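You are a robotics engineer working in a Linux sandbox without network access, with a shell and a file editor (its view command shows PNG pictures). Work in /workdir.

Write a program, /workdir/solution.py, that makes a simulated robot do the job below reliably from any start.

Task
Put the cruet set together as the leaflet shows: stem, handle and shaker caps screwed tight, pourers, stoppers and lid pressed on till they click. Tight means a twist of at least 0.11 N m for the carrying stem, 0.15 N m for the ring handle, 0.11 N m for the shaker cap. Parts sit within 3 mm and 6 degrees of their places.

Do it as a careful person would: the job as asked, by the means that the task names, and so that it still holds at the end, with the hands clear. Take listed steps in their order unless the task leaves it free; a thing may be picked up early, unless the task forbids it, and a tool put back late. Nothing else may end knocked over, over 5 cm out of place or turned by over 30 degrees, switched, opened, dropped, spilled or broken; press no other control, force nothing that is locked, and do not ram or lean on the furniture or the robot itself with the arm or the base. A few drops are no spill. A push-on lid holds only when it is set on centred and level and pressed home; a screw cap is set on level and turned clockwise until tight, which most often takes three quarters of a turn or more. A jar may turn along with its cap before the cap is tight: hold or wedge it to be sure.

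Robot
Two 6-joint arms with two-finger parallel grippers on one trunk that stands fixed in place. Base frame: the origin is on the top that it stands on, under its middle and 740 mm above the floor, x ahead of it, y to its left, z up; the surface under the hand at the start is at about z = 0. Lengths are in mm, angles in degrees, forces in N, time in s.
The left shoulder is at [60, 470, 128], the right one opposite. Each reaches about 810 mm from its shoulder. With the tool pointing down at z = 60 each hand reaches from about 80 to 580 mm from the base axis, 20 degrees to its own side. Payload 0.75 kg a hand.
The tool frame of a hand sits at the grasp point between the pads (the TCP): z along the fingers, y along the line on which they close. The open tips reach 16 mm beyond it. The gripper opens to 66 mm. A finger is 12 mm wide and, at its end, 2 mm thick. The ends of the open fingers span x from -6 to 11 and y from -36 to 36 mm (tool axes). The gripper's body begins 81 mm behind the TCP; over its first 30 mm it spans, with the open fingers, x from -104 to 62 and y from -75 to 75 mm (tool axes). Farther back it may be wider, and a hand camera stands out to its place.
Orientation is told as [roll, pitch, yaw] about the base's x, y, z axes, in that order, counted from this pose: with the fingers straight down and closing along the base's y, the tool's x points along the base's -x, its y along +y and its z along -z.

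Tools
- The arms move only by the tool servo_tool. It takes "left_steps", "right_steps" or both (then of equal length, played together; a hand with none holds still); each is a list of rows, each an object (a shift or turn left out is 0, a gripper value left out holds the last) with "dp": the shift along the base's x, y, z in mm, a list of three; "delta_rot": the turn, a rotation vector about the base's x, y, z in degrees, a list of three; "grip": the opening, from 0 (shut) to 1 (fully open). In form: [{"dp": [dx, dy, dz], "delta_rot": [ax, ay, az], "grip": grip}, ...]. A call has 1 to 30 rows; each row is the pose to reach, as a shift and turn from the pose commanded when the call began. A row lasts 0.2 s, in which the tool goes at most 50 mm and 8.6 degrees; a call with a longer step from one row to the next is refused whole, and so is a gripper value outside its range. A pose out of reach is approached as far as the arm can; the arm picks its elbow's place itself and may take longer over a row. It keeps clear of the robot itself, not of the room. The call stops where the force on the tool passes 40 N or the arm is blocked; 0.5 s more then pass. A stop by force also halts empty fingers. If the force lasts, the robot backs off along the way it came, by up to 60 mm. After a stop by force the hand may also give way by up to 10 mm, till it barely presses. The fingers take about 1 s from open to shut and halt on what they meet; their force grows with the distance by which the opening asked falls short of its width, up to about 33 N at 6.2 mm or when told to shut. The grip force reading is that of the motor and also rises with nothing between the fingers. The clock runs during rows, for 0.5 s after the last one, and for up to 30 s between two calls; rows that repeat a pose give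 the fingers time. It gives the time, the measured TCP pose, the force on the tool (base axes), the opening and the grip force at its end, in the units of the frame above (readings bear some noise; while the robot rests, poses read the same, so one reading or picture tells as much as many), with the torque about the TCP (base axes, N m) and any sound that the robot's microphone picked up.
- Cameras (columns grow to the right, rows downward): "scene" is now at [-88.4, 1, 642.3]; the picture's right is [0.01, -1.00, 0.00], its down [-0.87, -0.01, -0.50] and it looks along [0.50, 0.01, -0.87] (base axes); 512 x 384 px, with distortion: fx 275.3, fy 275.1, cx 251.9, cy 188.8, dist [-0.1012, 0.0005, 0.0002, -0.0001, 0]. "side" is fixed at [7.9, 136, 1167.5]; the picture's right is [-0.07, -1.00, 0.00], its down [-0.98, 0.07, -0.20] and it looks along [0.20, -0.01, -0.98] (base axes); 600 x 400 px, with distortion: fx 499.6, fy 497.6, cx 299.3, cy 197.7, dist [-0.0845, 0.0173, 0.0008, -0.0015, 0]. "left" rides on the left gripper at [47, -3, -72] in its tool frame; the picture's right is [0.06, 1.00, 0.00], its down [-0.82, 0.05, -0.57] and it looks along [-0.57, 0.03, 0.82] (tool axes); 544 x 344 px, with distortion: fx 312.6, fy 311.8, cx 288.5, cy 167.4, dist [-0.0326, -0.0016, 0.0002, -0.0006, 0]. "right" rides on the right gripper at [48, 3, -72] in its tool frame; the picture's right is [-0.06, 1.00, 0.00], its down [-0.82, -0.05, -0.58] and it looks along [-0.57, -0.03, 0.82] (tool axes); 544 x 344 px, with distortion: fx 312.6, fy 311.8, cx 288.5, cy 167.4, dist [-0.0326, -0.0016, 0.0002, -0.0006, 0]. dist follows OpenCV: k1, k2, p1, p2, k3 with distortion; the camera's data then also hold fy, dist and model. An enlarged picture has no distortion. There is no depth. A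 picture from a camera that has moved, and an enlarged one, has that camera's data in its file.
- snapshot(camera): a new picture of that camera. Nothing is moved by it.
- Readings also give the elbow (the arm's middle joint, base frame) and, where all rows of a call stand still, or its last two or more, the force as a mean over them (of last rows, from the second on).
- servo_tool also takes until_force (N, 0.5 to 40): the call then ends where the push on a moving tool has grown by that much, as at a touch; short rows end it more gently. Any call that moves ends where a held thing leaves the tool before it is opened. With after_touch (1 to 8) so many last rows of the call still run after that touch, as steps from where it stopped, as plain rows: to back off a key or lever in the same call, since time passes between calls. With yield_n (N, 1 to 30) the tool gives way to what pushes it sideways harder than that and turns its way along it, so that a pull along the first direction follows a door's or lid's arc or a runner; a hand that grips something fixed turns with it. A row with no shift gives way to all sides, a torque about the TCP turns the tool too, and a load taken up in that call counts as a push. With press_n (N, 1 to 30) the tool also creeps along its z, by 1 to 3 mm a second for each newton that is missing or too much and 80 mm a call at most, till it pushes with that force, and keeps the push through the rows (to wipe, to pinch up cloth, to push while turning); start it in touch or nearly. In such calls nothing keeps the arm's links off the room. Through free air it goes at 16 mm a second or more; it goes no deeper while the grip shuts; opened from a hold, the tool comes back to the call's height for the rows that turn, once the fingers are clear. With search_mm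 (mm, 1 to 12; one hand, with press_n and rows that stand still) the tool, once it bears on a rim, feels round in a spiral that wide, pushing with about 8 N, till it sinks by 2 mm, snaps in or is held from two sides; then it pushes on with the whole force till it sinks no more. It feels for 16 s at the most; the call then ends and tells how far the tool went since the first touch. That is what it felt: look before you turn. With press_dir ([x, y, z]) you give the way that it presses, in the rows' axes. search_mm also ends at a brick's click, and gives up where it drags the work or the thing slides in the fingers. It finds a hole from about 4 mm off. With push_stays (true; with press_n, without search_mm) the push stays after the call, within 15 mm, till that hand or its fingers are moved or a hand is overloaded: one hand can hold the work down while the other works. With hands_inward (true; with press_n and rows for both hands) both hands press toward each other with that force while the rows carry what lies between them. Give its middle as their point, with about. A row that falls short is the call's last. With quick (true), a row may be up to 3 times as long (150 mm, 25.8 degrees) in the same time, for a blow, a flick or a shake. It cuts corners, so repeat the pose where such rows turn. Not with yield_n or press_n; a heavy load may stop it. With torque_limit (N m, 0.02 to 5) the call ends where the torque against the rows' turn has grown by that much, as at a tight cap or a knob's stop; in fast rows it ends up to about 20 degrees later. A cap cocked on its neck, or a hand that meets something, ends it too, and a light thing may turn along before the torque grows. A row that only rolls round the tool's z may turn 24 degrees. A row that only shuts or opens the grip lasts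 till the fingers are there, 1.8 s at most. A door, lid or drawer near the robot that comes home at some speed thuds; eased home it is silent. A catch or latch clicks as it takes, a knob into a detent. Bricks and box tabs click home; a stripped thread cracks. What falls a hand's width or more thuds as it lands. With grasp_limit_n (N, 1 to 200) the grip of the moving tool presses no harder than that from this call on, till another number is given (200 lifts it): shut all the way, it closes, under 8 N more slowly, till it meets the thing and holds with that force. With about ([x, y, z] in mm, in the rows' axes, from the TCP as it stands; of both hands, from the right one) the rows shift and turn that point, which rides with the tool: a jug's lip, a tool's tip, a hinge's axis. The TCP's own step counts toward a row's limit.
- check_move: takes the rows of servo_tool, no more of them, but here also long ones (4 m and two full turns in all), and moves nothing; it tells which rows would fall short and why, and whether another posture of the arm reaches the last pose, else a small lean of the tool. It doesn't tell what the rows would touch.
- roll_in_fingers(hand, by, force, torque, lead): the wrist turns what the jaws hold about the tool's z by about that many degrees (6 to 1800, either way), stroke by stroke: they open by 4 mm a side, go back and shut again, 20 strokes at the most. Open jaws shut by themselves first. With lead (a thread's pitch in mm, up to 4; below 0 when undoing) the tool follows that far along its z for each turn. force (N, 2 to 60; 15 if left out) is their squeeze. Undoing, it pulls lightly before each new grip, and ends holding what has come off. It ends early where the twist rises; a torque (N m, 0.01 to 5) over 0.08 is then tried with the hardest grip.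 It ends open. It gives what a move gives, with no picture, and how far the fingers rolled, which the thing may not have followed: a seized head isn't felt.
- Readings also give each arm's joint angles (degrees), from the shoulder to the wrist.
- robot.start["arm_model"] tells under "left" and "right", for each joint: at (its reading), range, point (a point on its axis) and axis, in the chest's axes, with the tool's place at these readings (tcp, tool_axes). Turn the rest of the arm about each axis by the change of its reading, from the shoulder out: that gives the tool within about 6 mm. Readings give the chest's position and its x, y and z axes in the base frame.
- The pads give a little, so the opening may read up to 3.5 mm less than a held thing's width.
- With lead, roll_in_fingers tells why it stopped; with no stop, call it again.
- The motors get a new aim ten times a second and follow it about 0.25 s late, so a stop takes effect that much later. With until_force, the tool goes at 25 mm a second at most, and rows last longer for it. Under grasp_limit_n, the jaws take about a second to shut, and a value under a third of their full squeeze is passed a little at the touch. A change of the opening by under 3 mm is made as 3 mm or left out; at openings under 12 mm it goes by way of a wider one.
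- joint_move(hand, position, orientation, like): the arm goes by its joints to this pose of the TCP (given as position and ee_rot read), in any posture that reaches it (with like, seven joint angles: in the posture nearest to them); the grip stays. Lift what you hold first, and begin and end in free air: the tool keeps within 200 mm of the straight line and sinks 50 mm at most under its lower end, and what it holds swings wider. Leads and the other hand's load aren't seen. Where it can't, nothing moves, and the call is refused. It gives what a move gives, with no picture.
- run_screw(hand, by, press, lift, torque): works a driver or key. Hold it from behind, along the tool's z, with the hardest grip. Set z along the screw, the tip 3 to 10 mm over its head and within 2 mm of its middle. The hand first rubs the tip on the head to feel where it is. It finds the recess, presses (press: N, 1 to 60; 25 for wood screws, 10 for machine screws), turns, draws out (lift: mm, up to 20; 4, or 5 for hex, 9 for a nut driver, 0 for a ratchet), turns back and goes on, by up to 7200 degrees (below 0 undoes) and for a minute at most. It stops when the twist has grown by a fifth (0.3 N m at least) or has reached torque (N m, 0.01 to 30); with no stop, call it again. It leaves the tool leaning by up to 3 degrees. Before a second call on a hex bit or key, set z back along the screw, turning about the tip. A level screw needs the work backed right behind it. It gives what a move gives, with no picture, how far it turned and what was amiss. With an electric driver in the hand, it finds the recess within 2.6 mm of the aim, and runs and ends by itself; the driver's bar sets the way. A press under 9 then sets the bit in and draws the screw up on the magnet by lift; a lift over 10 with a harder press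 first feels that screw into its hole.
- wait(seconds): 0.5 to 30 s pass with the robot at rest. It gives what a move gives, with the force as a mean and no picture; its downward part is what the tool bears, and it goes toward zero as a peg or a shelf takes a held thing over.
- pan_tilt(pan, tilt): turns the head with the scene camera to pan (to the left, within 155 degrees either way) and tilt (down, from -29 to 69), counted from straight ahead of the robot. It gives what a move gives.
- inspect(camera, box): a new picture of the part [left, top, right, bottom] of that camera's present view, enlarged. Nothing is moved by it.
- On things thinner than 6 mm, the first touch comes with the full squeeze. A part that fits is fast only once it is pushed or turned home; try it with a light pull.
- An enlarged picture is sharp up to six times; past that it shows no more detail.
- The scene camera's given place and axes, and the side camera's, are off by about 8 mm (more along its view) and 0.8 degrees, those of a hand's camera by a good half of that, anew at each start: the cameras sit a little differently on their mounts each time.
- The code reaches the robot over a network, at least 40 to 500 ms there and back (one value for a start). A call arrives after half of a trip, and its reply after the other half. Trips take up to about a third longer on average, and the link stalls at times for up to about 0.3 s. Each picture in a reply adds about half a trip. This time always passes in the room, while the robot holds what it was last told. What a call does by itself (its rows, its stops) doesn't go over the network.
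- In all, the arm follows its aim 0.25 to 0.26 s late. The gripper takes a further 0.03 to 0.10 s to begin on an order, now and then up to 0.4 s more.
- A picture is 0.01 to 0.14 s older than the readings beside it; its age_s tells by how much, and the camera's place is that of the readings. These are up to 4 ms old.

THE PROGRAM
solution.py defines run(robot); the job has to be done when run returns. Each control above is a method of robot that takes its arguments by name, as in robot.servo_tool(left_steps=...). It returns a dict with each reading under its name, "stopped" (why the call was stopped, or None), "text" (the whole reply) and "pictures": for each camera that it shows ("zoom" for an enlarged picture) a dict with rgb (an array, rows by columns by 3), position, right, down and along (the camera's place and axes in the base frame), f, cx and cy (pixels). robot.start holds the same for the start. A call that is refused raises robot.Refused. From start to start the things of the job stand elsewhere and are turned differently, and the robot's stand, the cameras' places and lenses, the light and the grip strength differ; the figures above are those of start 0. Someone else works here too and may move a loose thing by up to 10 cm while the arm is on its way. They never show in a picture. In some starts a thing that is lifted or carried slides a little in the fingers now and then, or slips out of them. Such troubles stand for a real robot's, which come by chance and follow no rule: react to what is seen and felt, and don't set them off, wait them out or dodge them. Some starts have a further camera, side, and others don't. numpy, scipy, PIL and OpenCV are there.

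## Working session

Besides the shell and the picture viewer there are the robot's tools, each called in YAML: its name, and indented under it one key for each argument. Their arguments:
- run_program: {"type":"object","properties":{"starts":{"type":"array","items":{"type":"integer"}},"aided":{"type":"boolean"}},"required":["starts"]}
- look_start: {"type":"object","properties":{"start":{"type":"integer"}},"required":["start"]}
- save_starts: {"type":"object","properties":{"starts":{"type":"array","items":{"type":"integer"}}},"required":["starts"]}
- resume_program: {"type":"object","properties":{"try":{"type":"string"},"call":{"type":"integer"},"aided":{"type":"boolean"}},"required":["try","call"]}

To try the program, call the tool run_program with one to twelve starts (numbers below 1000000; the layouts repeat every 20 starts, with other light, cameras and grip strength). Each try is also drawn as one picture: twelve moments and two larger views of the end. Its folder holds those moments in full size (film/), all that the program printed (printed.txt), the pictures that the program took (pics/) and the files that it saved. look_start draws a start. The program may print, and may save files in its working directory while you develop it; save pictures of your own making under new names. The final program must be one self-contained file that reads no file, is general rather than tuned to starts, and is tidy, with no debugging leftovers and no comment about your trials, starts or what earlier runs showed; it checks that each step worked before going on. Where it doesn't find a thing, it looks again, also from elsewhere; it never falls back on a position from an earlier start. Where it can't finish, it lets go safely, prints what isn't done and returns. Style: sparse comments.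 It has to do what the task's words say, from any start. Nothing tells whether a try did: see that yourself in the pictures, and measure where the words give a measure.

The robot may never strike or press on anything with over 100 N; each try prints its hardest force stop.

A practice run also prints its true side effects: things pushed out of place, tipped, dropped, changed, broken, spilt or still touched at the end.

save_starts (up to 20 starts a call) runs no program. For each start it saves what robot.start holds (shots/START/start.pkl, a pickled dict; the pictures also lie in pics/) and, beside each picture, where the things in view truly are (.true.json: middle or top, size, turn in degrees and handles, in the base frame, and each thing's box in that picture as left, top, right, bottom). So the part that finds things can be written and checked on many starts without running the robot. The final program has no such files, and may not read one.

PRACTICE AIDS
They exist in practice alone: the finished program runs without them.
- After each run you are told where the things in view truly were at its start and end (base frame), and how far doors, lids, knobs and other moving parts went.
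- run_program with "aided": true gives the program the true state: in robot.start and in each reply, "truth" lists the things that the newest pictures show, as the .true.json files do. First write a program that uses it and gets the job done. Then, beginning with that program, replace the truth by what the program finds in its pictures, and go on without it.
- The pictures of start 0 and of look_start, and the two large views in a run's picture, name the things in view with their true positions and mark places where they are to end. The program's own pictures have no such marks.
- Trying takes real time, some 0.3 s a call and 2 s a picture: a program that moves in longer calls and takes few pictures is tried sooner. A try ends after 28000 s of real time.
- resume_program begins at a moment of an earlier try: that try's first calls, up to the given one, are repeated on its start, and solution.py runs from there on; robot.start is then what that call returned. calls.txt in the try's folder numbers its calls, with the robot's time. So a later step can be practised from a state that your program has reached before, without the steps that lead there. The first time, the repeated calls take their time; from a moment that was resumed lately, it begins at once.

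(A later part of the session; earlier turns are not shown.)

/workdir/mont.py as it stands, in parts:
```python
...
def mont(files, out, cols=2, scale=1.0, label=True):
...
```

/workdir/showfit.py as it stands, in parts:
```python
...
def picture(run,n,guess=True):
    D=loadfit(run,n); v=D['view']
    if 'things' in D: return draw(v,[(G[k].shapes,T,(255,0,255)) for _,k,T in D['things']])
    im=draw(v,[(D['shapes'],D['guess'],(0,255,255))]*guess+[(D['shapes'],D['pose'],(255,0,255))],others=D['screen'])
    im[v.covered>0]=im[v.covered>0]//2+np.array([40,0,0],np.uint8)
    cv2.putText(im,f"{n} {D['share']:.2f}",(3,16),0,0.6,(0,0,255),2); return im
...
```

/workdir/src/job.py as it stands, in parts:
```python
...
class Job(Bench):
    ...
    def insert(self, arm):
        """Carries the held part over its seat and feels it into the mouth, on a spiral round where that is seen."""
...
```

```bash
cd /workdir; grep -E "seek (pot|pepper cap|salt)|SURVEY" runs/024_start190/trace.txt | cut -c1-200 | sed -n '1,14p;/674/p'; python3 - <<'E'
import sys; sys.argv=['x']; sys.path.insert(0,'/workdir')
from showfit import *
ims=[picture('024_start190','s0674')[330:700,230:760], picture('024_start184','s0542')[150:520,230:760], picture('024_start187','s0695')[200:570,230:760]]
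mont(ims,'/workdir/tmp/a.png',3,1)
E
```

```text
   seek pot 0.0 False 
   seek salt cap 0.73 (array([  98.9, -250.9,    3.9]), array([ 0., -0.,  1.])) <salt cap 95,-250 z4-19 y-90 t0 err [ 3.9 -0.9  0.2]>
   seek pepper cap 0.48 (array([ 101.6, -299. ,    3.9]), array([0., 0., 1.])) <pepper cap 95,-250 z4-19 y-90 t0 err [  6.6 -49.    0.2]>
   seek salt shaker 0.73 (array([ 97.8, 312.7,  -0.1]), array([-0., -0.,  1.])) <salt shaker 97,310 z4-66 y-90 t0 err [ 0.7  2.6 -4.1]>
   seek pot 0.0 False 
   seek pepper cap 0.66 (array([505. , 219.5,  19.1]), array([ 0.1,  1. , -0. ])) <pepper cap 97,250 z4-19 y-90 t0 err [408.6 -23.3   8.1]>
SURVEY call 11 t 7.3 cpu 14.3 unknown ['pot'] off [('stem', '<stem 273,191 z4-134 y-90 t0 err [ 3.2  3.1 -4. ]>'), ('oil cruet', '<oil cruet 257,296 z4-109 y-90 t0 err [ 2.5  3.8 -4.5]>'), ('oil poure
   seek pot 0.0 False 
   seek salt cap 0.73 (array([ 101.1, -250.2,    4. ]), array([ 0., -0.,  1.])) <salt cap 95,-250 z4-19 y-90 t0 err [ 6.1 -0.2  0.3]>
   seek pepper cap 0.46 (array([105.9, 250.6,   4. ]), array([0., 0., 1.])) <pepper cap 97,250 z4-19 y-90 t0 err [8.9 0.6 0.3]>
   seek salt shaker 0.7 (array([105.9, 311.3,   3.9]), array([-0., -0.,  1.])) <salt shaker 97,310 z4-66 y-90 t0 err [ 8.9  1.2 -0.1]>
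   seek pot 0.0 False 
   seek pepper cap 0.51 (array([102.6, 247.6,  19.1]), array([-0.5, -0.9,  0. ])) <pepper cap 97,250 z4-19 y-90 t0 err [ 1.8 -8.7  8.1]>
SURVEY call 50 t 95.1 cpu 7.0 unknown ['pot'] off [('block', '<block 169,-15 z0-46 y-95 t0 err [ 7.3 -0.4  0. ]>'), ('stem', '<stem 273,191 z4-134 y-90 t0 err [ 8.2 -0.   0. ]>'), ('oil cruet', '<oil 
SURVEY call 674 t 1003.6 cpu 1.8 unknown ['pot'] off [('block', '<block 169,-16 z0-46 y-95 t0 err [8.3 0.5 0. ]>'), ('stem', '<stem 205,-19 z35-165 y-125 t0 err [ 8.1 -0.   0. ]>'), ('oil cruet', '<oi
```

View /workdir/tmp/a.png

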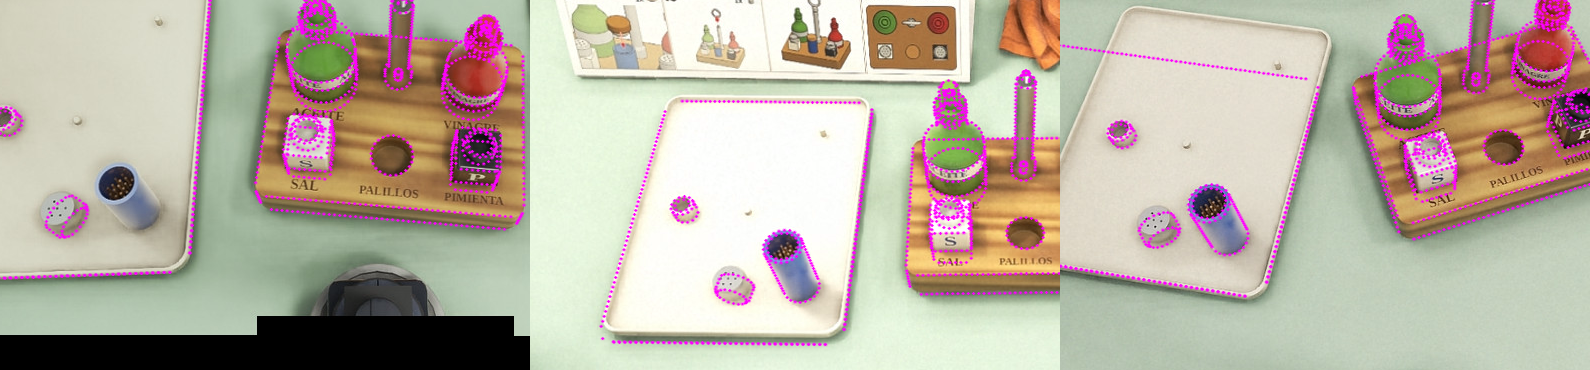

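```bash
cd /workdir && wc -l src/*.py && cat src/see.py
```

```text
  187 src/arm.py
  107 src/devhook.py
  278 src/fit.py
  702 src/job.py
  145 src/kin.py
  168 src/model.py
  172 src/plan.py
  205 src/see.py
 1964 total


# ---------------------------------------------------------------- finding things

SEEN, SURE = 0.4, 0.62  # shares of a thing's outline that are found
TINTS = {  # hue and its tolerance, range of saturation, range of brightness; the most telling first
    'green': (102, 32, (0.42, 2), (0.1, 2)), 'red': (0, 17, (0.42, 2), (0.12, 2)),
    'blue': (222, 35, (0.3, 2), (0.1, 2)), 'black': (0, 360, (-1, 2), (-1, 0.4)),
    'wood': (33, 13, (0.33, 2), (0.15, 2)), 'steel': (0, 360, (-1, 0.3), (0.2, 0.88)),
    'grey': (0, 360, (-1, 0.2), (0.25, 0.8)), 'white': (0, 360, (-1, 0.17), (0.62, 9)),
    'pale': (0, 360, (-1, 0.3), (0.2, 9))}


def panorama(robot):
    """The work space as one picture, pieced together from enlargements of the head camera's view."""
    lens = robot.start['pictures']['scene']
    size = np.array(lens['rgb'].shape[1::-1])
    tiles = []
    for left, top in itertools.product((0.07, 0.333, 0.596), (0.17, 0.45)):
        box = np.r_[left, top, left + 1 / 3, top + 1 / 3] * np.r_[size, size]
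        tiles.append(robot.inspect(camera='scene', box=[int(b) for b in box])['pictures']['zoom'])
    return stitch(tiles)


def stitch(tiles, f=800.0):
    size = np.array(tiles[0]['rgb'].shape[1::-1])
    corners = np.array([(c - [t['cx'], t['cy']]) * f / t['f'] for t in tiles for c in (0 * size, size)])
    centre, whole = -corners.min(0), tuple(np.ptp(corners, axis=0).astype(int))
    ramps = [np.minimum(np.arange(n), np.arange(n)[::-1]).astype(np.float32) for n in size[::-1]]
    weight = np.minimum.outer(*ramps)[..., None] ** 2
    total = 0
    for t in tiles:
        k = f / t['f']
        M = np.column_stack([k * np.eye(2), centre - 0.5 - k * (np.array([t['cx'], t['cy']]) - 0.5)])
        total = total + cv2.warpAffine(np.dstack([t['rgb'] * weight, weight]), M, whole)
    rgb = (total[..., :3] / np.maximum(total[..., 3:], 1e-3)).astype(np.uint8)
    view = View({'rgb': rgb, 'f': f, 'cx': centre[0], 'cy': centre[1]}, camera_frame(tiles[0]))
    view.covered = cv2.dilate((total[..., 3] < 1).astype(np.uint8), np.ones((5, 5), np.uint8))
    return view


def stances(kind, toppled):
    """The ways a thing may rest on a level, as frames whose middle is over the origin."""
    out = [standing([0, 0, 0], yaw) for yaw in np.arange(0, kind.period or 1, np.clip(500 / kind.radius, 8, 20))]
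    if toppled:
        rest = 9 if kind is RING else kind.radius
        for yaw in np.arange(0, 360, np.clip(1000 / kind.height, 8, 20)):
            R = turn(yaw * Z) @ turn(90 * Y) @ turn(90 * Z)
            out.append(frame(rest * Z - R[:, 2] * kind.height / 2, R))
    return out


def rested(kind, T):
    """A fitted pose without the tilt and roll that only stand for its errors."""
    if T[2, 2] > 0.9:
        return standing(apply(T, kind.grip_height * Z) - kind.grip_height * Z, bearing(T[:, 0]))
    level = unit(np.cross(Z, T[:3, 2]))
    return frame(T[:3, 3], np.column_stack([level, np.cross(T[:3, 2], level), T[:3, 2]]))


def screens(thing, T, things):
    """The shapes that may hide parts of a thing at a pose."""
    near = [t for t in things if t is not thing and t.kind not in (BLOCK, TRAY)
            and np.linalg.norm(t.middle[:2] - T[:2, 3]) < 110 + thing.kind.radius]
    return [(t.kind.shapes, t.pose) for t in near + [t for t in things if t is thing.base and t.kind is BLOCK]]


def best_fit(view, kind, guesses, screen, search, axes=(X, Y)):
    """The best fit from several guesses, each a pose with its prior; a poor one is tried again from all around."""
    tries = [(refine([view], kind.shapes, T, prior, screen, search), T, prior) for T, prior in guesses]
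    if len(tries) > 1: log('   options', [(round(o[0].share, 2), round(bearing(o[1][:, 2])) if o[1][2, 2] < .9 else 'up') for o in sorted(tries, key=lambda o: -o[0].share)[:6]])  # dev
    fit, T, prior = max(tries, key=lambda t: t[0].share)
    if fit.share < SURE:
        starts = [shifted(T, 2.5 * (a * axes[0] + b * axes[1])) for a, b in itertools.product((-1, 0, 1), repeat=2)]
        fit = max(fit, *(refine([view], kind.shapes, T, prior, screen, 1.0, U) for U in starts), key=lambda f: f.share)
    return refine([view], kind.shapes, T, prior, screen, start=fit.pose)


def ground(spots, things):
    """The height of the level under each spot."""
    z = np.zeros(len(spots))
    for t in things:
        if t.kind in (TRAY, BLOCK):
            half, level = (TRAY_HALF, TRAY_FLOOR) if t.kind is TRAY else (BLOCK_HALF, BLOCK_TOP)
            z[np.all(np.abs((spots[:, :2] - t.pose[:2, 3]) @ t.pose[:2, :2]) < half, axis=1)] = level
    return z


class Finder:
    """Searches a view for things by their colours and outlines, among the things known so far."""

    def __init__(self, view):
        self.view, self.known = view, []
        self.tensors, self.masks = {}, {}
        self.open = 1 - view.covered.astype(np.float32)
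        pixels = view.smooth[::4, ::4][view.covered[::4, ::4] == 0]
        order = np.argsort(pixels.sum(1))
        white = pixels[order[int(0.9 * len(order)):int(0.97 * len(order))]].mean(0)
        self.hsv = cv2.cvtColor(view.smooth / np.maximum(white, 0.8 * white.max()), cv2.COLOR_RGB2HSV)

    def accept(self, thing):
        """Takes a thing as known, so that its colour and its edges are not claimed again."""
        self.known.append(thing)
        view, kind = self.view, thing.kind
        width = view.f / np.linalg.norm(thing.middle - view.camera[:3, 3])
        for uv in view.edges(kind.shapes, thing.pose, spacing=2)[1]:
            cv2.circle(self.open, uv.astype(int).tolist(), int(3 * width + 0.5), 0, -1)
        for r, low, high in kind.bulk if kind not in (BLOCK, TRAY, RING) else ():
            uv = view.project(apply(thing.pose, np.r_[circle(r, low, 3)[0], circle(r, high, 3)[0]]))
            cv2.fillConvexPoly(self.open, cv2.convexHull(np.clip(uv, -9000, 9000).astype(np.int32)), 0)

    def mask(self, tint):
        if tint not in self.masks:
            hue, tolerance, *ranges = TINTS[tint]
            inside = [(tolerance - np.abs(wrap(self.hsv[..., 0] - hue))) / 10]
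            for k, (low, high) in enumerate(ranges, 1):
                inside += [(self.hsv[..., k] - low) / 0.1, (high - self.hsv[..., k]) / 0.1]
            self.masks[tint] = np.clip(np.min(inside, axis=0) + 0.5, 0, 1).astype(np.float32)
        return self.masks[tint]

    def tensor(self, blur):
        """How strongly each pixel lies on an edge, by direction."""
        blur = 1.5 ** round(np.log(max(blur, 1.0)) / np.log(1.5))
        if blur not in self.tensors:
            smooth = cv2.GaussianBlur(self.view.smooth, (0, 0), 0.5 * blur)
            gx, gy = (cv2.Sobel(smooth, cv2.CV_32F, *d) / 8 * blur ** 0.5 for d in ((1, 0), (0, 1)))
            tensor = np.dstack([(gx * gx).sum(2), 2 * (gx * gy).sum(2), (gy * gy).sum(2)])
            tensor = cv2.GaussianBlur(tensor * (self.view.covered == 0)[..., None], (0, 0), 0.7 * blur)
            self.tensors[blur] = tensor / (tensor[..., :1] + tensor[..., 2:] + 14)
        return self.tensors[blur] * self.open[..., None]

    def spots(self, thing, low, high, step):
        """The places between two corners where a thing could rest."""
        spots = np.stack(np.meshgrid(*(np.arange(a, b, step) for a, b in zip(low, high))), -1).reshape(-1, 2)
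        spots = np.column_stack([spots, ground(spots, self.known)])
        room = Room(FIXTURES + [p for t in self.known if t.kind is not CUP for p in t.prisms()[t.kind is TRAY:]
                                if t.kind is not BLOCK])
        gaps = np.concatenate([room.gaps(part) for part in np.array_split(spots, 1 + len(spots) // 2000)])
        keep = gaps > min(0.6 * thing.kind.radius, 9)
        for spot in thing.not_at:
            keep &= np.linalg.norm(spots[:, :2] - spot[:2], axis=1) > 15
        if thing.kind in (BLOCK, TRAY) or thing.tint == 'wood':
            keep &= spots[:, 2] < (1 if thing.kind in (BLOCK, TRAY) else BLOCK_TOP)
        return spots[keep]

    def candidates(self, thing, poses, low, high):
        """The poses, best first, at which a thing's outline and colour roughly suit the picture."""
        view, kind = self.view, thing.kind
        step = float(np.clip(kind.radius / 12, 2.5, 9))
        distance = np.linalg.norm(np.r_[(low + high) / 2, 0] - view.camera[:3, 3])
        size = step * view.f / distance
        tensor, mask = self.tensor(0.5 * size), self.mask(thing.tint) * self.open
        spots = self.spots(thing, low, high, step)
        uv = view.project(spots + apply(poses[0], kind.core)[:, 2].mean() * Z).astype(int)
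        spots, uv = spots[view.clear(uv)], uv[view.clear(uv)]
        spots = spots[cv2.blur(mask, (int(20 * size),) * 2)[uv[:, 1], uv[:, 0]] > 0.04]
        cells = np.floor((spots[:, :2] - low) / (0.2 * distance + 6 * step)) @ [1, 1000]
        found = []
        for cell, T in itertools.product(np.unique(cells), poses):
            places = spots[cells == cell]
            colour = view.sample(view.project(places[:, None] + apply(T, kind.core)), mask).mean(1)
            places, colour = places[colour > 0.3], colour[colour > 0.3]
            P = []
            if len(places):
                P, _, normal = view.edges(kind.shapes, shifted(T, places[np.argmax(colour)]), spacing=1.5 * size)
            if len(P) < 8:
                continue
            every = len(P) // 60 + 1
            P, (nx, ny) = P[::every], normal[::every].T
            t = view.sample(view.project(places[:, None] + apply(T, P)), tensor)
            across = np.maximum((t * np.column_stack([nx * nx, nx * ny, ny * ny])).sum(2), 0)
            score = (across ** 2 / (t[..., 0] + t[..., 2] + 1e-3)).mean(1) + 0.3 * colour
            for _ in range(2):
                k = np.argmax(score)
                found.append((score[k], shifted(T, places[k])))
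                score = np.where(np.linalg.norm(places - places[k], axis=1) < 3 * step, -1, score)
        return [T for score, T in sorted(found, key=lambda f: -f[0]) if score > 0]

    def judge(self, thing, T, search=0.0, among=None):
        """Fits a thing from a rough pose; the fit's share then counts the colour too."""
        view, kind, others = self.view, thing.kind, screens(thing, T, among or self.known)
        if kind in (BLOCK, TRAY):
            prior = belief(12, [1, 1, 8])
        else:
            prior = belief([4, 4, 1], [0.4, 0.4, 8], pivot=T[:3, 2] * kind.height / 2)
        fit = refine([view], kind.shapes, T, prior, others, search)
        core = apply(fit.pose, kind.core)
        uv = view.project(core)
        seen = view.clear(uv)
        for shapes, U in others:
            seen &= ~hidden(shapes, apply(inv(U), core), apply(inv(U), view.camera[:3, 3]), 0)
        colour = (view.sample(uv, self.mask(thing.tint)) * seen).sum() / max(seen.sum(), 0.5 * len(seen))
        uv = view.edges(kind.shapes, fit.pose, others)[1]
        unclaimed = view.sample(uv, self.open).mean() if len(uv) else 0.0
        fit.share *= min(1.0, colour + 0.35) * min(1.0, unclaimed + 0.35)
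        return fit

    def locate(self, thing, poses, low, high, tries=8):
        """The best fit of a thing between two corners."""
        best, tried = Fit(None, 0.0, 0), []
        for T in self.candidates(thing, poses, np.array(low), np.array(high)):
            if len(tried) < tries and not any(np.abs(pose_gap(T, U) / [8, 8, 8, 25, 25, 25]).max() < 1 for U in tried):
                tried.append(T)
                best = max(best, self.judge(thing, T), key=lambda f: f.share)
        return best
```

```bash
cd /workdir && cat src/job.py
```

```text
# ---------------------------------------------------------------- keeping track of the table

STEPS = [  # part, kind, tint, base; its height on the base when home, and when it first meets the mouth
    ('stem', STEM, 'steel', 'block', BLOCK_TOP, 46.0),
    ('oil cruet', OIL, 'green', 'block', POCKET_FLOOR, BLOCK_TOP),
    ('vinegar cruet', VINEGAR, 'red', 'block', POCKET_FLOOR, BLOCK_TOP),
    ('oil pourer', OIL_POURER, 'green', 'oil cruet', 93.0, 105.0),
    ('vinegar pourer', VINEGAR_POURER, 'red', 'vinegar cruet', 80.0, 92.0),
    ('oil stopper', OIL_STOPPER, 'green', 'oil pourer', 23.1, 37.3),
    ('vinegar stopper', VINEGAR_STOPPER, 'red', 'vinegar pourer', 23.1, 37.3),
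    ('salt shaker', SHAKER, 'white', 'block', POCKET_FLOOR, BLOCK_TOP),
    ('pepper shaker', SHAKER, 'black', 'block', POCKET_FLOOR, BLOCK_TOP),
    ('salt cap', CAP, 'grey', 'salt shaker', 52.5, 62.0),
    ('pepper cap', CAP, 'grey', 'pepper shaker', 52.5, 62.0),
    ('pot', POT, 'blue', 'block', POCKET_FLOOR, BLOCK_TOP),
    ('lid', LID, 'wood', 'pot', 62.0, 70.0),
    ('ring', RING, 'steel', 'stem', 120.0, 130.0)]
THREADS = {STEM: (1440, 0.11), CAP: (540, 0.11), RING: (1440, 0.15)}  # length in degrees, twist when tight
PUSH_FITS = (*POURERS, *STOPPERS, LID)
TIPPY = (*POURERS, *STOPPERS)
HOVER = 24


class Seat:
    """Where a part belongs on its base, and how deep it goes in or on from the first touch."""

    def __init__(self, base, place, depth):
        self.base, self.place, self.depth = base, place, depth

    @property
    def pose(self):
        return self.base.pose @ self.place


class Bench:
    """The things on the table as last seen, and the cameras and arms that look at them."""

    def __init__(self, robot):
        self.robot = robot
        self.arms = [Arm(robot, hand) for hand in SIDE]
        self.head_error = np.eye(4)
        self.block = Thing('block', BLOCK, 'wood')
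        self.trays = [Thing('tray', TRAY, 'white') for _ in SIDE]
        self.cups = [Thing('cup', CUP, 'pale') for _ in SIDE]
        self.parts = {}
        for name, kind, tint, base, height, mouth in STEPS:
            part = self.parts[name] = Thing(name, kind, tint)
            part.seat = Seat(self.parts.get(base, self.block), frame([*SEATS.get(name, (0, 0)), height]), mouth - height)

    def things(self):
        return [t for t in (self.block, *self.trays, *self.parts.values(), *self.cups) if t.pose is not None]

    def move_block(self, T):
        self.block.pose = T
        for part in self.parts.values():
            if part.base:
                part.pose = part.base.pose @ part.place

    def far_edge(self):
        return max([apply(t.pose, sheet(*(BLOCK_HALF if t is self.block else TRAY_HALF), 0))[:, 0].max()
                    for t in self.things() if t.kind in (BLOCK, TRAY)], default=480.0)

    def room(self, *skip):
        """The table and what stands on it; what lies behind the trays is given a wide berth."""
        skip, far = [*skip, *(arm.load for arm in self.arms)], self.far_edge()
        prisms = FIXTURES + [p for t in self.things() if t not in skip for p in t.prisms()]
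        prisms += [(0, 0, 0, 2000, 2000, 0, -3 if self.things() else 150),
                   (far + 540, 0, 0, 500, 2000, 0, 130), (far + 570, 0, 0, 500, 2000, 0, 320)]
        return Room(prisms)

    def travel(self, arm, T):
        arm.anchor()
        arm.follow(route(self.room(), arm, T))

    def park(self, *arms):
        for arm in arms:
            state = state_of(arm.pose)
            lean = np.clip(state[5], -25, 25) if arm.load else 0
            T = frame_of([250, 540 * SIDE[arm.hand], 240, 20 * SIDE[arm.hand], 0, lean])
            if np.linalg.norm(state[:3] - T[:3, 3]) > 35:
                self.travel(arm, T)

    def make_way(self, arm):
        self.park(*(other for other in self.arms if other is not arm))

    def overview(self):
        self.park(*self.arms)
        view = panorama(self.robot)
        view.camera = self.head_error @ view.camera
        return view

    def survey(self, view):
        """Checks in the head camera's view that everything is where it was, and seeks what is not."""
        finder = Finder(view)
        for thing in (self.block, *self.trays):
            fit, poses = Fit(None, 0.0, 0), stances(thing.kind, False)
            if thing.pose is not None:
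                fit = finder.judge(thing, thing.pose, 8, self.things())
                poses = [T for T in poses if thing is not self.block or T[:3, 0] @ thing.pose[:3, 0] > 0]
            if fit.share < 0.5:
                fit = max(fit, finder.locate(thing, poses, (50, -480), (520, 480)), key=lambda f: f.share)
            log('   survey', thing.name, round(fit.share, 2))
            if fit.share > 0.3:
                thing.pose = standing(view.on_level(view.project(fit.pose[:3, 3]), 0), bearing(fit.pose[:, 0]))
                finder.accept(thing)
            elif thing is self.block:
                raise Setback('the block is not to be seen')
        self.move_block(self.block.pose)
        missing, held = [], [arm.load for arm in self.arms]
        for part in sorted(self.parts.values(), key=lambda p: (list(TINTS).index(p.tint), -p.kind.height)):
            if part not in held:
                fit = Fit(None, 0.0, 0) if part.pose is None else finder.judge(part, part.pose, 3, self.things())
                SHARES.append(f'{part.name[:3]}{part.name.split()[-1][:2]}={fit.share:.2f}')  # dev
                if fit.share < SEEN:
                    missing.append(part)
                    continue
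                if not part.base:
                    part.pose = shifted(rested(part.kind, fit.pose), (part.pose - fit.pose)[2, 3] * Z)
                finder.accept(part)
        log('   survey', *SHARES); SHARES.clear()
        self.seek(finder, missing, (0, -560), (self.far_edge() + 30, 560))
        for cup, tray in zip(self.cups, self.trays):
            if tray.pose is not None:
                fit = finder.locate(cup, stances(CUP, False), tray.pose[:2, 3] - 90, tray.pose[:2, 3] + 90)
                cup.pose = rested(CUP, fit.pose) if fit.share > 0.55 else None
                log('   survey cup', round(fit.share, 2), fit.pose is not None and apply(inv(tray.pose), fit.pose[:3, 3]))

    def seek(self, finder, missing, low, high):
        """Searches for parts between two corners: first for sure matches, then for doubtful and toppled ones."""
        for least in (SURE, SEEN + 0.05):
            for part in sorted(missing, key=lambda part: part.done):
                if part not in finder.known and (least == SURE or not part.done):
                    fit = finder.locate(part, stances(part.kind, part.kind in TIPPY or least < SURE), low, high)
                    log('   seek', part.name, round(fit.share, 2), fit.pose is not None and (fit.pose[:3, 3], fit.pose[:3, 2]), TRUE(part, fit.pose))
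                    if fit.share > least:
                        part.pose, part.base, part.done = rested(part.kind, fit.pose), None, False
                        finder.accept(part)

    def look_around(self, part):
        """Searches the table with the hands' cameras for a part that the head does not see."""
        for x, y in itertools.product((280, 140, 400), (260, -260, 80, -80, 420, -420)):
            arm, target = self.arms[y < 0], np.array([x, y, 0.0])
            T = lookout(self.room(), arm, target, 0, 20, 300)
            if T is not None and arm.load is None:
                self.make_way(arm)
                self.travel(arm, T)
                arm.open_to(66)
                finder = Finder(arm.view(padded(target[None], 130)))
                for thing in self.things():
                    finder.accept(thing)
                self.seek(finder, [part], target[:2] - 130, target[:2] + 130)
                if part.pose is not None:
                    return
        part.not_at.clear()
        raise Setback(f'the {part.name} is not to be found')

    def calibrate(self):
        """Finds each arm's joint offsets, and the block's place, from views of the block in varied postures."""
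        seen, guess, x = [], self.block.pose, np.zeros(15)

        def block_at(x):
            return step_pose(guess, np.r_[x[12:14], 0, 0, 0, x[14]])

        def misfit(x):
            out = [x[:12] / np.tile([1, 0.7, 0.7, 2.5, 2, 3], 2), x[12:] / [8, 8, 1.5]]
            for k, q, camera, pose, weight in seen:
                truly = fk(self.arms[k].hand, q + x[6 * k:6 * k + 6]) @ self.arms[k].mount
                out.append(weight @ pose_gap(camera @ inv(truly) @ block_at(x), pose))
            return np.concatenate(out)

        for k, arm in enumerate(self.arms):
            arm.find_mount()
            arm.open_to(66)
            for posture in ((0, 0, 290), (-70, -20, 260), (-140, 15, 270), (0, -35, 240), (70, 10, 260), (140, 25, 290)):
                T = lookout(self.room(), arm, apply(self.block.pose, BLOCK_TOP * Z), *posture)
                if T is None:
                    continue
                self.travel(arm, T)
                view = arm.view(padded(apply(self.block.pose, BLOCK.points), 25))
                fit = refine([view], BLOCK.shapes, self.block.pose, belief(20, 3), search=35)
                fit = refine([view], BLOCK.shapes, self.block.pose, belief(20, 3), start=fit.pose)
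                if fit.share > SURE and fit.count > 80:
                    spread = np.linalg.inv(fit.information + 1e-6 * np.eye(6)) + np.diag([0.25] * 3 + [0.02] * 3)
                    seen.append((k, ik(arm.hand, arm.read), view.camera, fit.pose,
                                 np.linalg.inv(np.linalg.cholesky(spread))))
                    x = optimize.least_squares(misfit, x, loss='soft_l1', f_scale=1.5).x
                    self.arms[0].offsets, self.arms[1].offsets = x[:6], x[6:12]
                    self.block.pose = block_at(x)
            self.park(arm)
            if sum(entry[0] == k for entry in seen) < 3:
                raise Setback(f'the {arm.hand} camera has too few views of the block')
        log('CALIBRATED', len(seen), x, np.abs(misfit(x)).max(), TRUE(self.block))

    def prepare(self):
        """Finds the things, and brings the arms and the head camera into agreement about them."""
        self.robot.pan_tilt(pan=0, tilt=60)
        view = self.overview()
        self.survey(view)
        before = refine([view], BLOCK.shapes, self.block.pose, belief(12, [1, 1, 8])).pose
        self.calibrate()
        view = self.overview()
        after = refine([view], BLOCK.shapes, before, belief(12, [1, 1, 8]))
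        if after.share < 0.5 or np.linalg.norm(view.project(after.pose[:3, 3]) - view.project(before[:3, 3])) > 2:
            raise Setback('the block was moved while the arms were being calibrated')
        change = self.block.pose @ inv(after.pose)
        self.head_error, view.camera = change @ self.head_error, change @ view.camera
        for thing in (*self.trays, *self.parts.values()):
            thing.pose = None
        self.survey(view)
        first, second = self.parts['salt cap'], self.parts['pepper cap']
        if first.pose is not None and second.pose is not None:
            salt, pepper = (self.parts[name].pose for name in ('salt shaker', 'pepper shaker'))
            if salt is not None and pepper is not None and (first.pose - second.pose)[:3, 3] @ (salt - pepper)[:3, 3] < 0:
                first.pose, second.pose = second.pose, first.pose

    def examine(self, arm, thing, search=10.0, about=None, others=()):
        """Fits a thing that is not in the hand to a new picture, from its pose and from any others given."""
        kind, guesses = thing.kind, []
        if kind is RING and thing.upright:
            others = [thing.pose @ standing([0, 0, 0], yaw) for yaw in (-32, -16, 16, 32)]
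        for T in (thing.pose, *others):
            pivot = (apply(T, kind.height / 2 * Z) if about is None else about) - T[:3, 3]
            guesses.append((T, belief([6, 6, 1.5], [0.5, 0.5, 8] if T[2, 2] > 0.9 else [3, 3, 15], pivot=pivot)))
        view = arm.view(padded(apply(thing.pose, kind.points), search + 3))
        return best_fit(view, kind, guesses, screens(thing, thing.pose, self.things()), search)

    def examine_load(self, arm):
        """Fits the held thing to a new picture; it may have slid or swung between the pads."""
        part = arm.load
        view = arm.view(padded(apply(part.pose, part.kind.points), 8))
        tool = arm.pose
        T = tool @ arm.in_hand
        prior = belief([3, 0.4, 3], [0.8, 4, 1.5], tool[:3, :3], apply(tool, PAD) - T[:3, 3])
        fit = best_fit(view, part.kind, [(T, prior)], (), 7, (tool[:3, 0], tool[:3, 2]))
        if fit.share > SEEN:
            arm.in_hand, part.pose = inv(tool) @ fit.pose, fit.pose

    def sight(self, arm, thing, point, search=7.0):
        """Where a point of the set truly is, as a frame; the whole set is then taken to be shifted alike."""
        fit = self.examine(arm, thing, search, about=apply(thing.pose, point))
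        if fit.share < SEEN:
            raise Setback(f'the {thing.name} is not where it was seen')
        found = standing(apply(fit.pose, point), bearing(fit.pose[:, 0]))
        T = shifted(self.block.pose, (found[:3, 3] - apply(thing.pose, point)) * [1, 1, 0])
        self.move_block(spun(T, bearing((inv(T) @ found)[:, 0]), found[:3, 3]) if thing is self.block else T)
        return found


# ---------------------------------------------------------------- the job

def is_tight(twists, idle, needed, stopped):
    """Whether the twist has risen well past what is needed; where the pads slip, a smaller margin has to do."""
    if len(twists) < 2:
        return False
    rise = np.array(twists) - np.median(idle + [0.13, 0.13])
    steady = (rise[1:] + rise[:-1]) / 2
    wanted = 0 if stopped else 0.26 - 0.008 * np.sum(steady > 0.06)
    return steady.max() > max(wanted, needed + 0.04) or rise[-1] > 0.35


class Job(Bench):

    def __init__(self, robot):
        super().__init__(robot)
        self.chance, self.setbacks = np.random.default_rng(1), 0
        self.origin = None

    def whim(self):
        """A cost at random, so that a step which has failed is tried another way."""
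        return self.chance.uniform(0, 3 * self.setbacks)

    def best_take(self, room, arm, kind, pose, lean):
        options = []
        for spin, cost in grip_spins(kind, pose):
            T = pose @ grasp(kind, spin, lean)
            cost += awkwardness(room, arm.hand, T, kind.width + 2 * PLAY, way_out(kind, pose, T))
            options.append((cost + self.whim(), T))
        return cheapest(options)

    def best_put(self, room, arm, part, in_hand, goal):
        """The best tool frame for bringing a held part to a goal; the ring would rather lie along the block."""
        kind, options = part.kind, []
        for spin in range(0, 360, 90 if kind is SHAKER else 15) if goal[2, 2] > 0.9 else [0]:
            pose = goal @ standing([0, 0, 0], spin)
            T = pose @ inv(in_hand)
< truncated lines 288-426 >
...@ standing([0, 0, 0], spin) @ inv(arm.in_hand)

    def peck(self, arm, put, clear):
        """Lowers the held part from over the mouth to its seat; if it meets the rim, lifts it clear again.

        A tall part is pressed only lightly, or it would swing between the pads.
        """
        part, depth = arm.load, arm.load.seat.depth
        floor, here = (put @ arm.in_hand)[2, 3], shifted(put, (depth + 4) * Z)
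        arm.settle(here, arm.in_hand[:3, 3], (4,) if part.pose[2, 3] < floor + depth + 18 else (9, 4))
        log('   above', (part.pose - put @ arm.in_hand)[:3, 3])
        for height in (depth - 2.5, depth - 5, depth - 7.5, -2):
            arm.glide(here, shifted(put, height * Z), stride=3)
            here, left = shifted(put, height * Z), part.pose[2, 3] - floor
            if left > depth - 2.7 and left - height > (3.2 if part.kind.height > 60 else 4.7):
                break
        log('   peck', round(height - depth, 1), (part.pose - put @ arm.in_hand)[:3, 3], 'mouth', round(depth, 1))
        if left < (depth - 2.7 if part.kind in THREADS else 5):
            return True
        arm.glide(here, shifted(put, (depth + clear) * Z))
        return False

    def insert(self, arm):
        """Carries the held part over its seat and feels it into the mouth, on a spiral round where that is seen."""
        part, seat = arm.load, arm.load.seat
        self.examine_load(arm)
        cost, put = self.best_put(self.room(), arm, part, arm.in_hand, seat.pose)
        if cost == np.inf:
            self.put_down(arm)
            raise Setback(f'the {part.name} cannot be brought to its place as it is held')
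        self.make_way(arm)
        self.travel(arm, shifted(put, (seat.depth + HOVER) * Z))
        arm.heard.clear()
        for k in range(24):
            self.examine_load(arm)
            if k % 3 == 0:
                hover = shifted(put, (seat.depth + HOVER) * Z)
                aside = vantage(self.room(), arm, seat.base, hover, self.things())
                if np.any(aside != hover):
                    arm.glide(hover, aside, stride=10)
                goal = self.sight(arm, seat.base, seat.place[:3, 3])
                if np.any(aside != hover):
                    arm.glide(aside, hover, stride=10)
            put = self.seating(arm, goal, put)
            if strain(arm.hand, put) == np.inf or body_clearance(self.room(), arm.hand, put) < 2:
                raise Setback(f'the {part.name} has shifted too far in the fingers')
            nudge = turn((137.5 * k + 50 * self.setbacks) * Z) @ X * (0.55 + 0.05 * self.setbacks) * max(k - 1, 0) ** 0.47
            if self.peck(arm, shifted(put, nudge), HOVER if k % 3 == 2 else 12):
                break
        else:
            raise Setback(f'the {part.name} does not go into its place')
        log('   seated', part.name, 'pecks', k + 1, nudge[:2], part.pose[:3, 3] - goal[:3, 3], part.pose[:3, 2])
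        yaw = bearing((inv(seat.pose) @ part.pose)[:, 0]) if part.kind.period else 0
        proud = np.clip(part.pose[2, 3] - goal[2, 3], 0, seat.depth - 3) if part.kind not in VESSELS else 0
        part.base, part.place = seat.base, seat.place @ standing(proud * Z, yaw)
        self.let_go(arm, part, part.kind.width + 2 * PLAY)
        part.snapped = bool(arm.heard & {'snap', 'click'})
        self.move_block(self.block.pose)
        fit = self.examine(arm, part, search=5)
        off = fit.pose[:3, 3] - goal[:3, 3]
        log('   placed', part.name, round(fit.share, 2), off, TRUE(part, fit.pose), TRUE(seat.base))
        if fit.share > SEEN and (np.hypot(off[0], off[1]) > 5 or off[2] > max(seat.depth / 2, 8)):
            part.pose, part.base = rested(part.kind, fit.pose), None
            raise Setback(f'the {part.name} does not sit in its place')
        if fit.share < SEEN:
            raise Setback(f'the {part.name} is not where it was put')

    def swing(self, room, arm, part, hold, lean):
        """The widest range of headings, from high to low, through which a hand can turn on a part."""
        upright = standing(part.pose[:3, 3])
        best, run = [], []
        for heading in bearing(upright[:3, 3] - shoulder(arm.hand)) + np.arange(150, -151, -10):
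            T = upright @ grasp(hold, heading, lean)
            free = (strain(arm.hand, shifted(T, 12 * Z)) < 6 and body_clearance(room, arm.hand, T) > 9
                    and room.clearance(apply(T, finger_points(self.gape(part)))) > 2.5)
            run = run + [heading] if free else []
            best = max(best, run, key=len)
        return (best[0], best[-1]) if best else (0, 0)

    def gape(self, part):
        return 62 if part.kind is RING else part.kind.width + 2 * PLAY

    def plan_turning(self, part):
        """The arm, its lean, its range of headings for each hold, and the tool frame by which it comes and goes.

        The ring is held by its foot; where that leaves less than a half turn, across its hoop in between.
        """
        room, kind, best = self.room(part), part.kind, (np.inf,)
        for lean, arm in itertools.product((0, -8, 8, -15, 15, -22, 22, -29), self.arms):
            cost = (lean / 5) ** 2 + np.linalg.norm(part.middle - shoulder(arm.hand)) / 200 + self.whim()
            if cost > best[0] or not fits_in_hand(kind, lean):
                continue
            ranges = {kind: self.swing(room, arm, part, kind, lean)}
            (high, low), least = ranges[kind], 40
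            width = high - low
            if kind is RING and width < 200:
                top, bottom = ranges[HOOP] = self.swing(room, arm, part, HOOP, lean)
                width, least = min(high - bottom, top - low, top - bottom + 20) - 20, 80
            if width < least:
                continue
            doors = [standing(part.pose[:3, 3]) @ grasp(kind, heading, lean + more)
                     for heading in np.arange(low, high + 1, 20) for more in (0, -10, -20) if fits_in_hand(kind, lean + more)]
            entry, door = cheapest([(awkwardness(room, arm.hand, T, self.gape(part), way_out(kind, part.pose, T))
                                     + ((state_of(T)[5] - lean) / 12) ** 2, T) for T in doors])
            best = cheapest([best, (cost + 400 / width + entry / 3, arm, lean, ranges, door)])
        if best[0] == np.inf:
            raise Setback(f'neither hand has room to turn the {part.name}')
        log('SCREW', part.name, round(best[0], 1), best[1].hand, best[2], np.round(list(best[3].values())).tolist(), state_of(best[4]))
        return best[1:]

    def screw(self, part):
        """Turns a part in strokes, and in small steps toward the thread's end, till its twist has risen enough."""
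        kind, (thread, tight) = part.kind, THREADS[part.kind]
        arm, lean, ranges, door = self.plan_turning(part)

        def tool(height, heading, lean):
            R = turn(heading * Z) @ turn(lean * Y) @ DOWN
            return frame(part.pose[:3, 3] + height * Z - R @ PAD, R)

        def advance(degrees):
            part.place = part.place @ standing([0, 0, 0], -degrees * (kind is RING))
            part.place[2, 3] = part.seat.place[2, 3] + 4 * max(0, 1 - part.turned / thread)
            self.move_block(self.block.pose)

        def look():
            found = self.sight(arm, part, kind.grip_height * Z)
            advance(-bearing((inv(part.pose) @ found)[:, 0]))
            log('   look', found[:3, 3] - kind.grip_height * Z, round(bearing(found[:, 0])), TRUE(part), TRUE(self.block))

        def shift_to(goal):
            arm.open_to(self.gape(part))
            arm.anchor()
            if arm.play([tool(*(here + (goal - here) * k)) for k in np.linspace(0, 1, 2 + int(max(abs(goal - here)) / 8))]):
                raise Setback(f'the {arm.hand} hand was stopped')
            return goal

        def stroke_from(hold):
            high, low = ranges[hold]
            start = high - (high - bearing(part.pose[:, 0]) - 90 * (hold is HOOP)) % 180 if kind is RING else high
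            return low - start, hold, start

        middle, (heading, _, tilt) = np.mean(ranges[kind]), state_of(door)[3:]
        here = entry = np.array([kind.grip_height, middle + wrap(heading - middle), tilt])
        self.make_way(arm)
        self.travel(arm, shifted(door, way_out(kind, part.pose, door)))
        arm.open_to(min(self.gape(part) + 20, 66))
        look()
        self.descend(arm, part, tool(*here), self.gape(part))
        arm.heard.clear()
        wary, limit = False, max(thread, part.turned) + 400
        while part.turned < limit and not part.done and 'crack' not in arm.heard:
            room_left, hold, start = cheapest(map(stroke_from, ranges))
            if room_left > -10:
                break
            here = shift_to(np.array([hold.grip_height, start, lean]))
            with contextlib.suppress(Setback):
                look()
            if np.linalg.norm(apply(arm.pose, PAD) - apply(tool(*here), PAD)) > 1.2:
                arm.settle(tool(*here), PAD, within=1.0)
            self.grip(arm, part, hold.width)
            while here[1] > ranges[hold][1] + 4 and part.turned < limit and not part.done:
                free = 0 if wary else thread - 70 - part.turned
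                step = min(here[1] - ranges[hold][1], max(min(free, 100), 6))
                headings = np.linspace(here[1], here[1] - step, 2 + int(step / 7.5))[1:]
                stop = arm.command([arm.aim_for(tool(here[0], h, lean), force=2) for h in headings], torque_limit=0.3)
                gone = step - wrap(state_of(arm.pose)[3] - headings[-1]) if stop else step
                here, part.turned = here - [0, gone, 0], part.turned + gone
                advance(gone)
                if not stop:
                    (part.idle if step > 20 else part.twists).append(arm.twist)
                part.done = is_tight(part.twists, part.idle, tight, stop)
                log('   stroke', round(gone), round(part.turned), 'twist', round(arm.twist, 2), apply(arm.pose, PAD) - apply(tool(*here), PAD), stop or '')
                if stop:
                    wary = True
                    break
        here = shift_to(entry)
        self.let_go(arm, part, self.gape(part))
        with contextlib.suppress(Setback):
            look()
        log('TIGHT', round(part.turned), round(100 * np.median(part.idle + [0.13])), round(100 * max(part.twists, default=0)))
        if not part.done:
            raise Setback(f'the {part.name} does not get tight')

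    def press(self, part):
        """Presses a part home with the fingertips, harder and harder till it snaps in."""
        kind = part.kind
        top, opening = (23.1, 13) if kind in POURERS else (kind.height, 0)
        room, rise, best = self.room(part), (kind.height - top + 24) * Z, (np.inf,)
        for lean, arm in itertools.product((0, -5, 5, -10, 10, -15, 15, -20, 20, -25, 25), self.arms):
            for spin in range(0, 360, 15) if (lean / 6) ** 2 < best[0] else ():
                R = turn(spin * Z) @ turn(lean * Y) @ DOWN
                cost = awkwardness(room, arm.hand, frame(apply(part.pose, top * Z) - R @ NAIL, R), opening, rise)
                best = cheapest([best, (cost + (lean / 6) ** 2 + self.whim(), arm, R)])
        if best[0] == np.inf:
            raise Setback(f'neither hand can press on the {part.name}')
        _, arm, R = best
        log('PRESS', part.name, round(best[0], 1), arm.hand, state_of(frame(R=R))[3:])
        self.make_way(arm)
        self.travel(arm, frame(apply(part.pose, top * Z) - R @ NAIL + rise, R))
        arm.open_to(kind.width + 20)
        T = frame(self.sight(arm, part, top * Z)[:3, 3] - R @ NAIL, R)
        arm.open_to(opening)
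        above = shifted(T, rise - 19 * Z)
        arm.settle(above, NAIL, [7], within=1.0)
        arm.heard.clear()
        arm.glide(above, T)
        for force in range(5, 60, 5):
            stop = arm.command([arm.aim_for(T, force - less) for less in (3, 1.5, 0)])
            log('   press', force, pose_gap(arm.pose, T), arm.reply[arm.hand + '_contact_force'], stop or '', arm.heard or '')
            if stop or arm.heard:
                break
        if not stop:
            arm.command([arm.aim_for(T, force * share) for share in (0.6, 0.3, 0)])
        arm.glide(T, shifted(T, rise), stride=8)
        if not arm.heard & {'snap', 'click'}:
            raise Setback(f'the {part.name} has not clicked')
        part.snapped, part.place[2, 3] = True, part.seat.place[2, 3]

    def mount(self, part):
        self.survey(self.overview())
        if part.pose is None:
            self.look_around(part)
        if not part.base:
            self.insert(next((arm for arm in self.arms if arm.load), None) or self.fetch(part))
        if part.kind in THREADS:
            self.screw(part)
        if part.kind in PUSH_FITS and not part.snapped:
            self.press(part)
        part.done = True

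    def withdraw(self, keep):
        """Takes the hands up and out of the way; what they hold is put back unless it is to be kept."""
        for arm in self.arms:
            if arm.load:
                arm.shut()
            elif arm.width < 56 and arm.reply[arm.hand + '_grip_force'] > 5:
                arm.open_to(arm.width + 2 * PLAY + 1)
            arm.anchor()
            here = arm.pose
            ways = [rise * Z for rise in (70, 45, 20) if strain(arm.hand, shifted(here, rise * Z)) < np.inf]
            if ways and self.room().clearance(apply(here, finger_points(arm.width)) - 20 * Z) < 25:
                arm.glide(here, shifted(here, ways[0]), stride=10)
            if arm.load and not keep:
                self.put_down(arm)
        self.park(*self.arms)

    def persist(self, step, *arguments):
        """Tries a step several times; tells whether it worked."""
        for self.setbacks in range(7):
            try:
                if self.setbacks:
                    self.withdraw(keep=self.setbacks % 3 > 0)
                step(*arguments)
                return True
            except (Setback, self.robot.Refused) as setback:
                print(f'Setback: {setback}')
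                log('SETBACK', setback)
        return False

    def assemble(self):
        """Mounts the parts in their order, till a last look finds them all in place."""
        for _ in range(2 * len(self.parts)):
            if all(part.done for part in self.parts.values()):
                self.persist(lambda: self.survey(self.overview()))
            part = next((part for part in self.parts.values() if not part.done), None)
            if part: checkpoint(self, part.name.replace(' ', '_'))  # dev
            if part is None or not self.persist(self.mount, part):
                return


def run(robot):
    job = Job(robot)
    if job.persist(job.prepare):
        job.assemble()
    job.persist(job.withdraw, False)
    undone = [name for name, part in job.parts.items() if not part.done]
    print('Not done: ' + ', '.join(undone) if undone else 'The cruet set is put together.')
```

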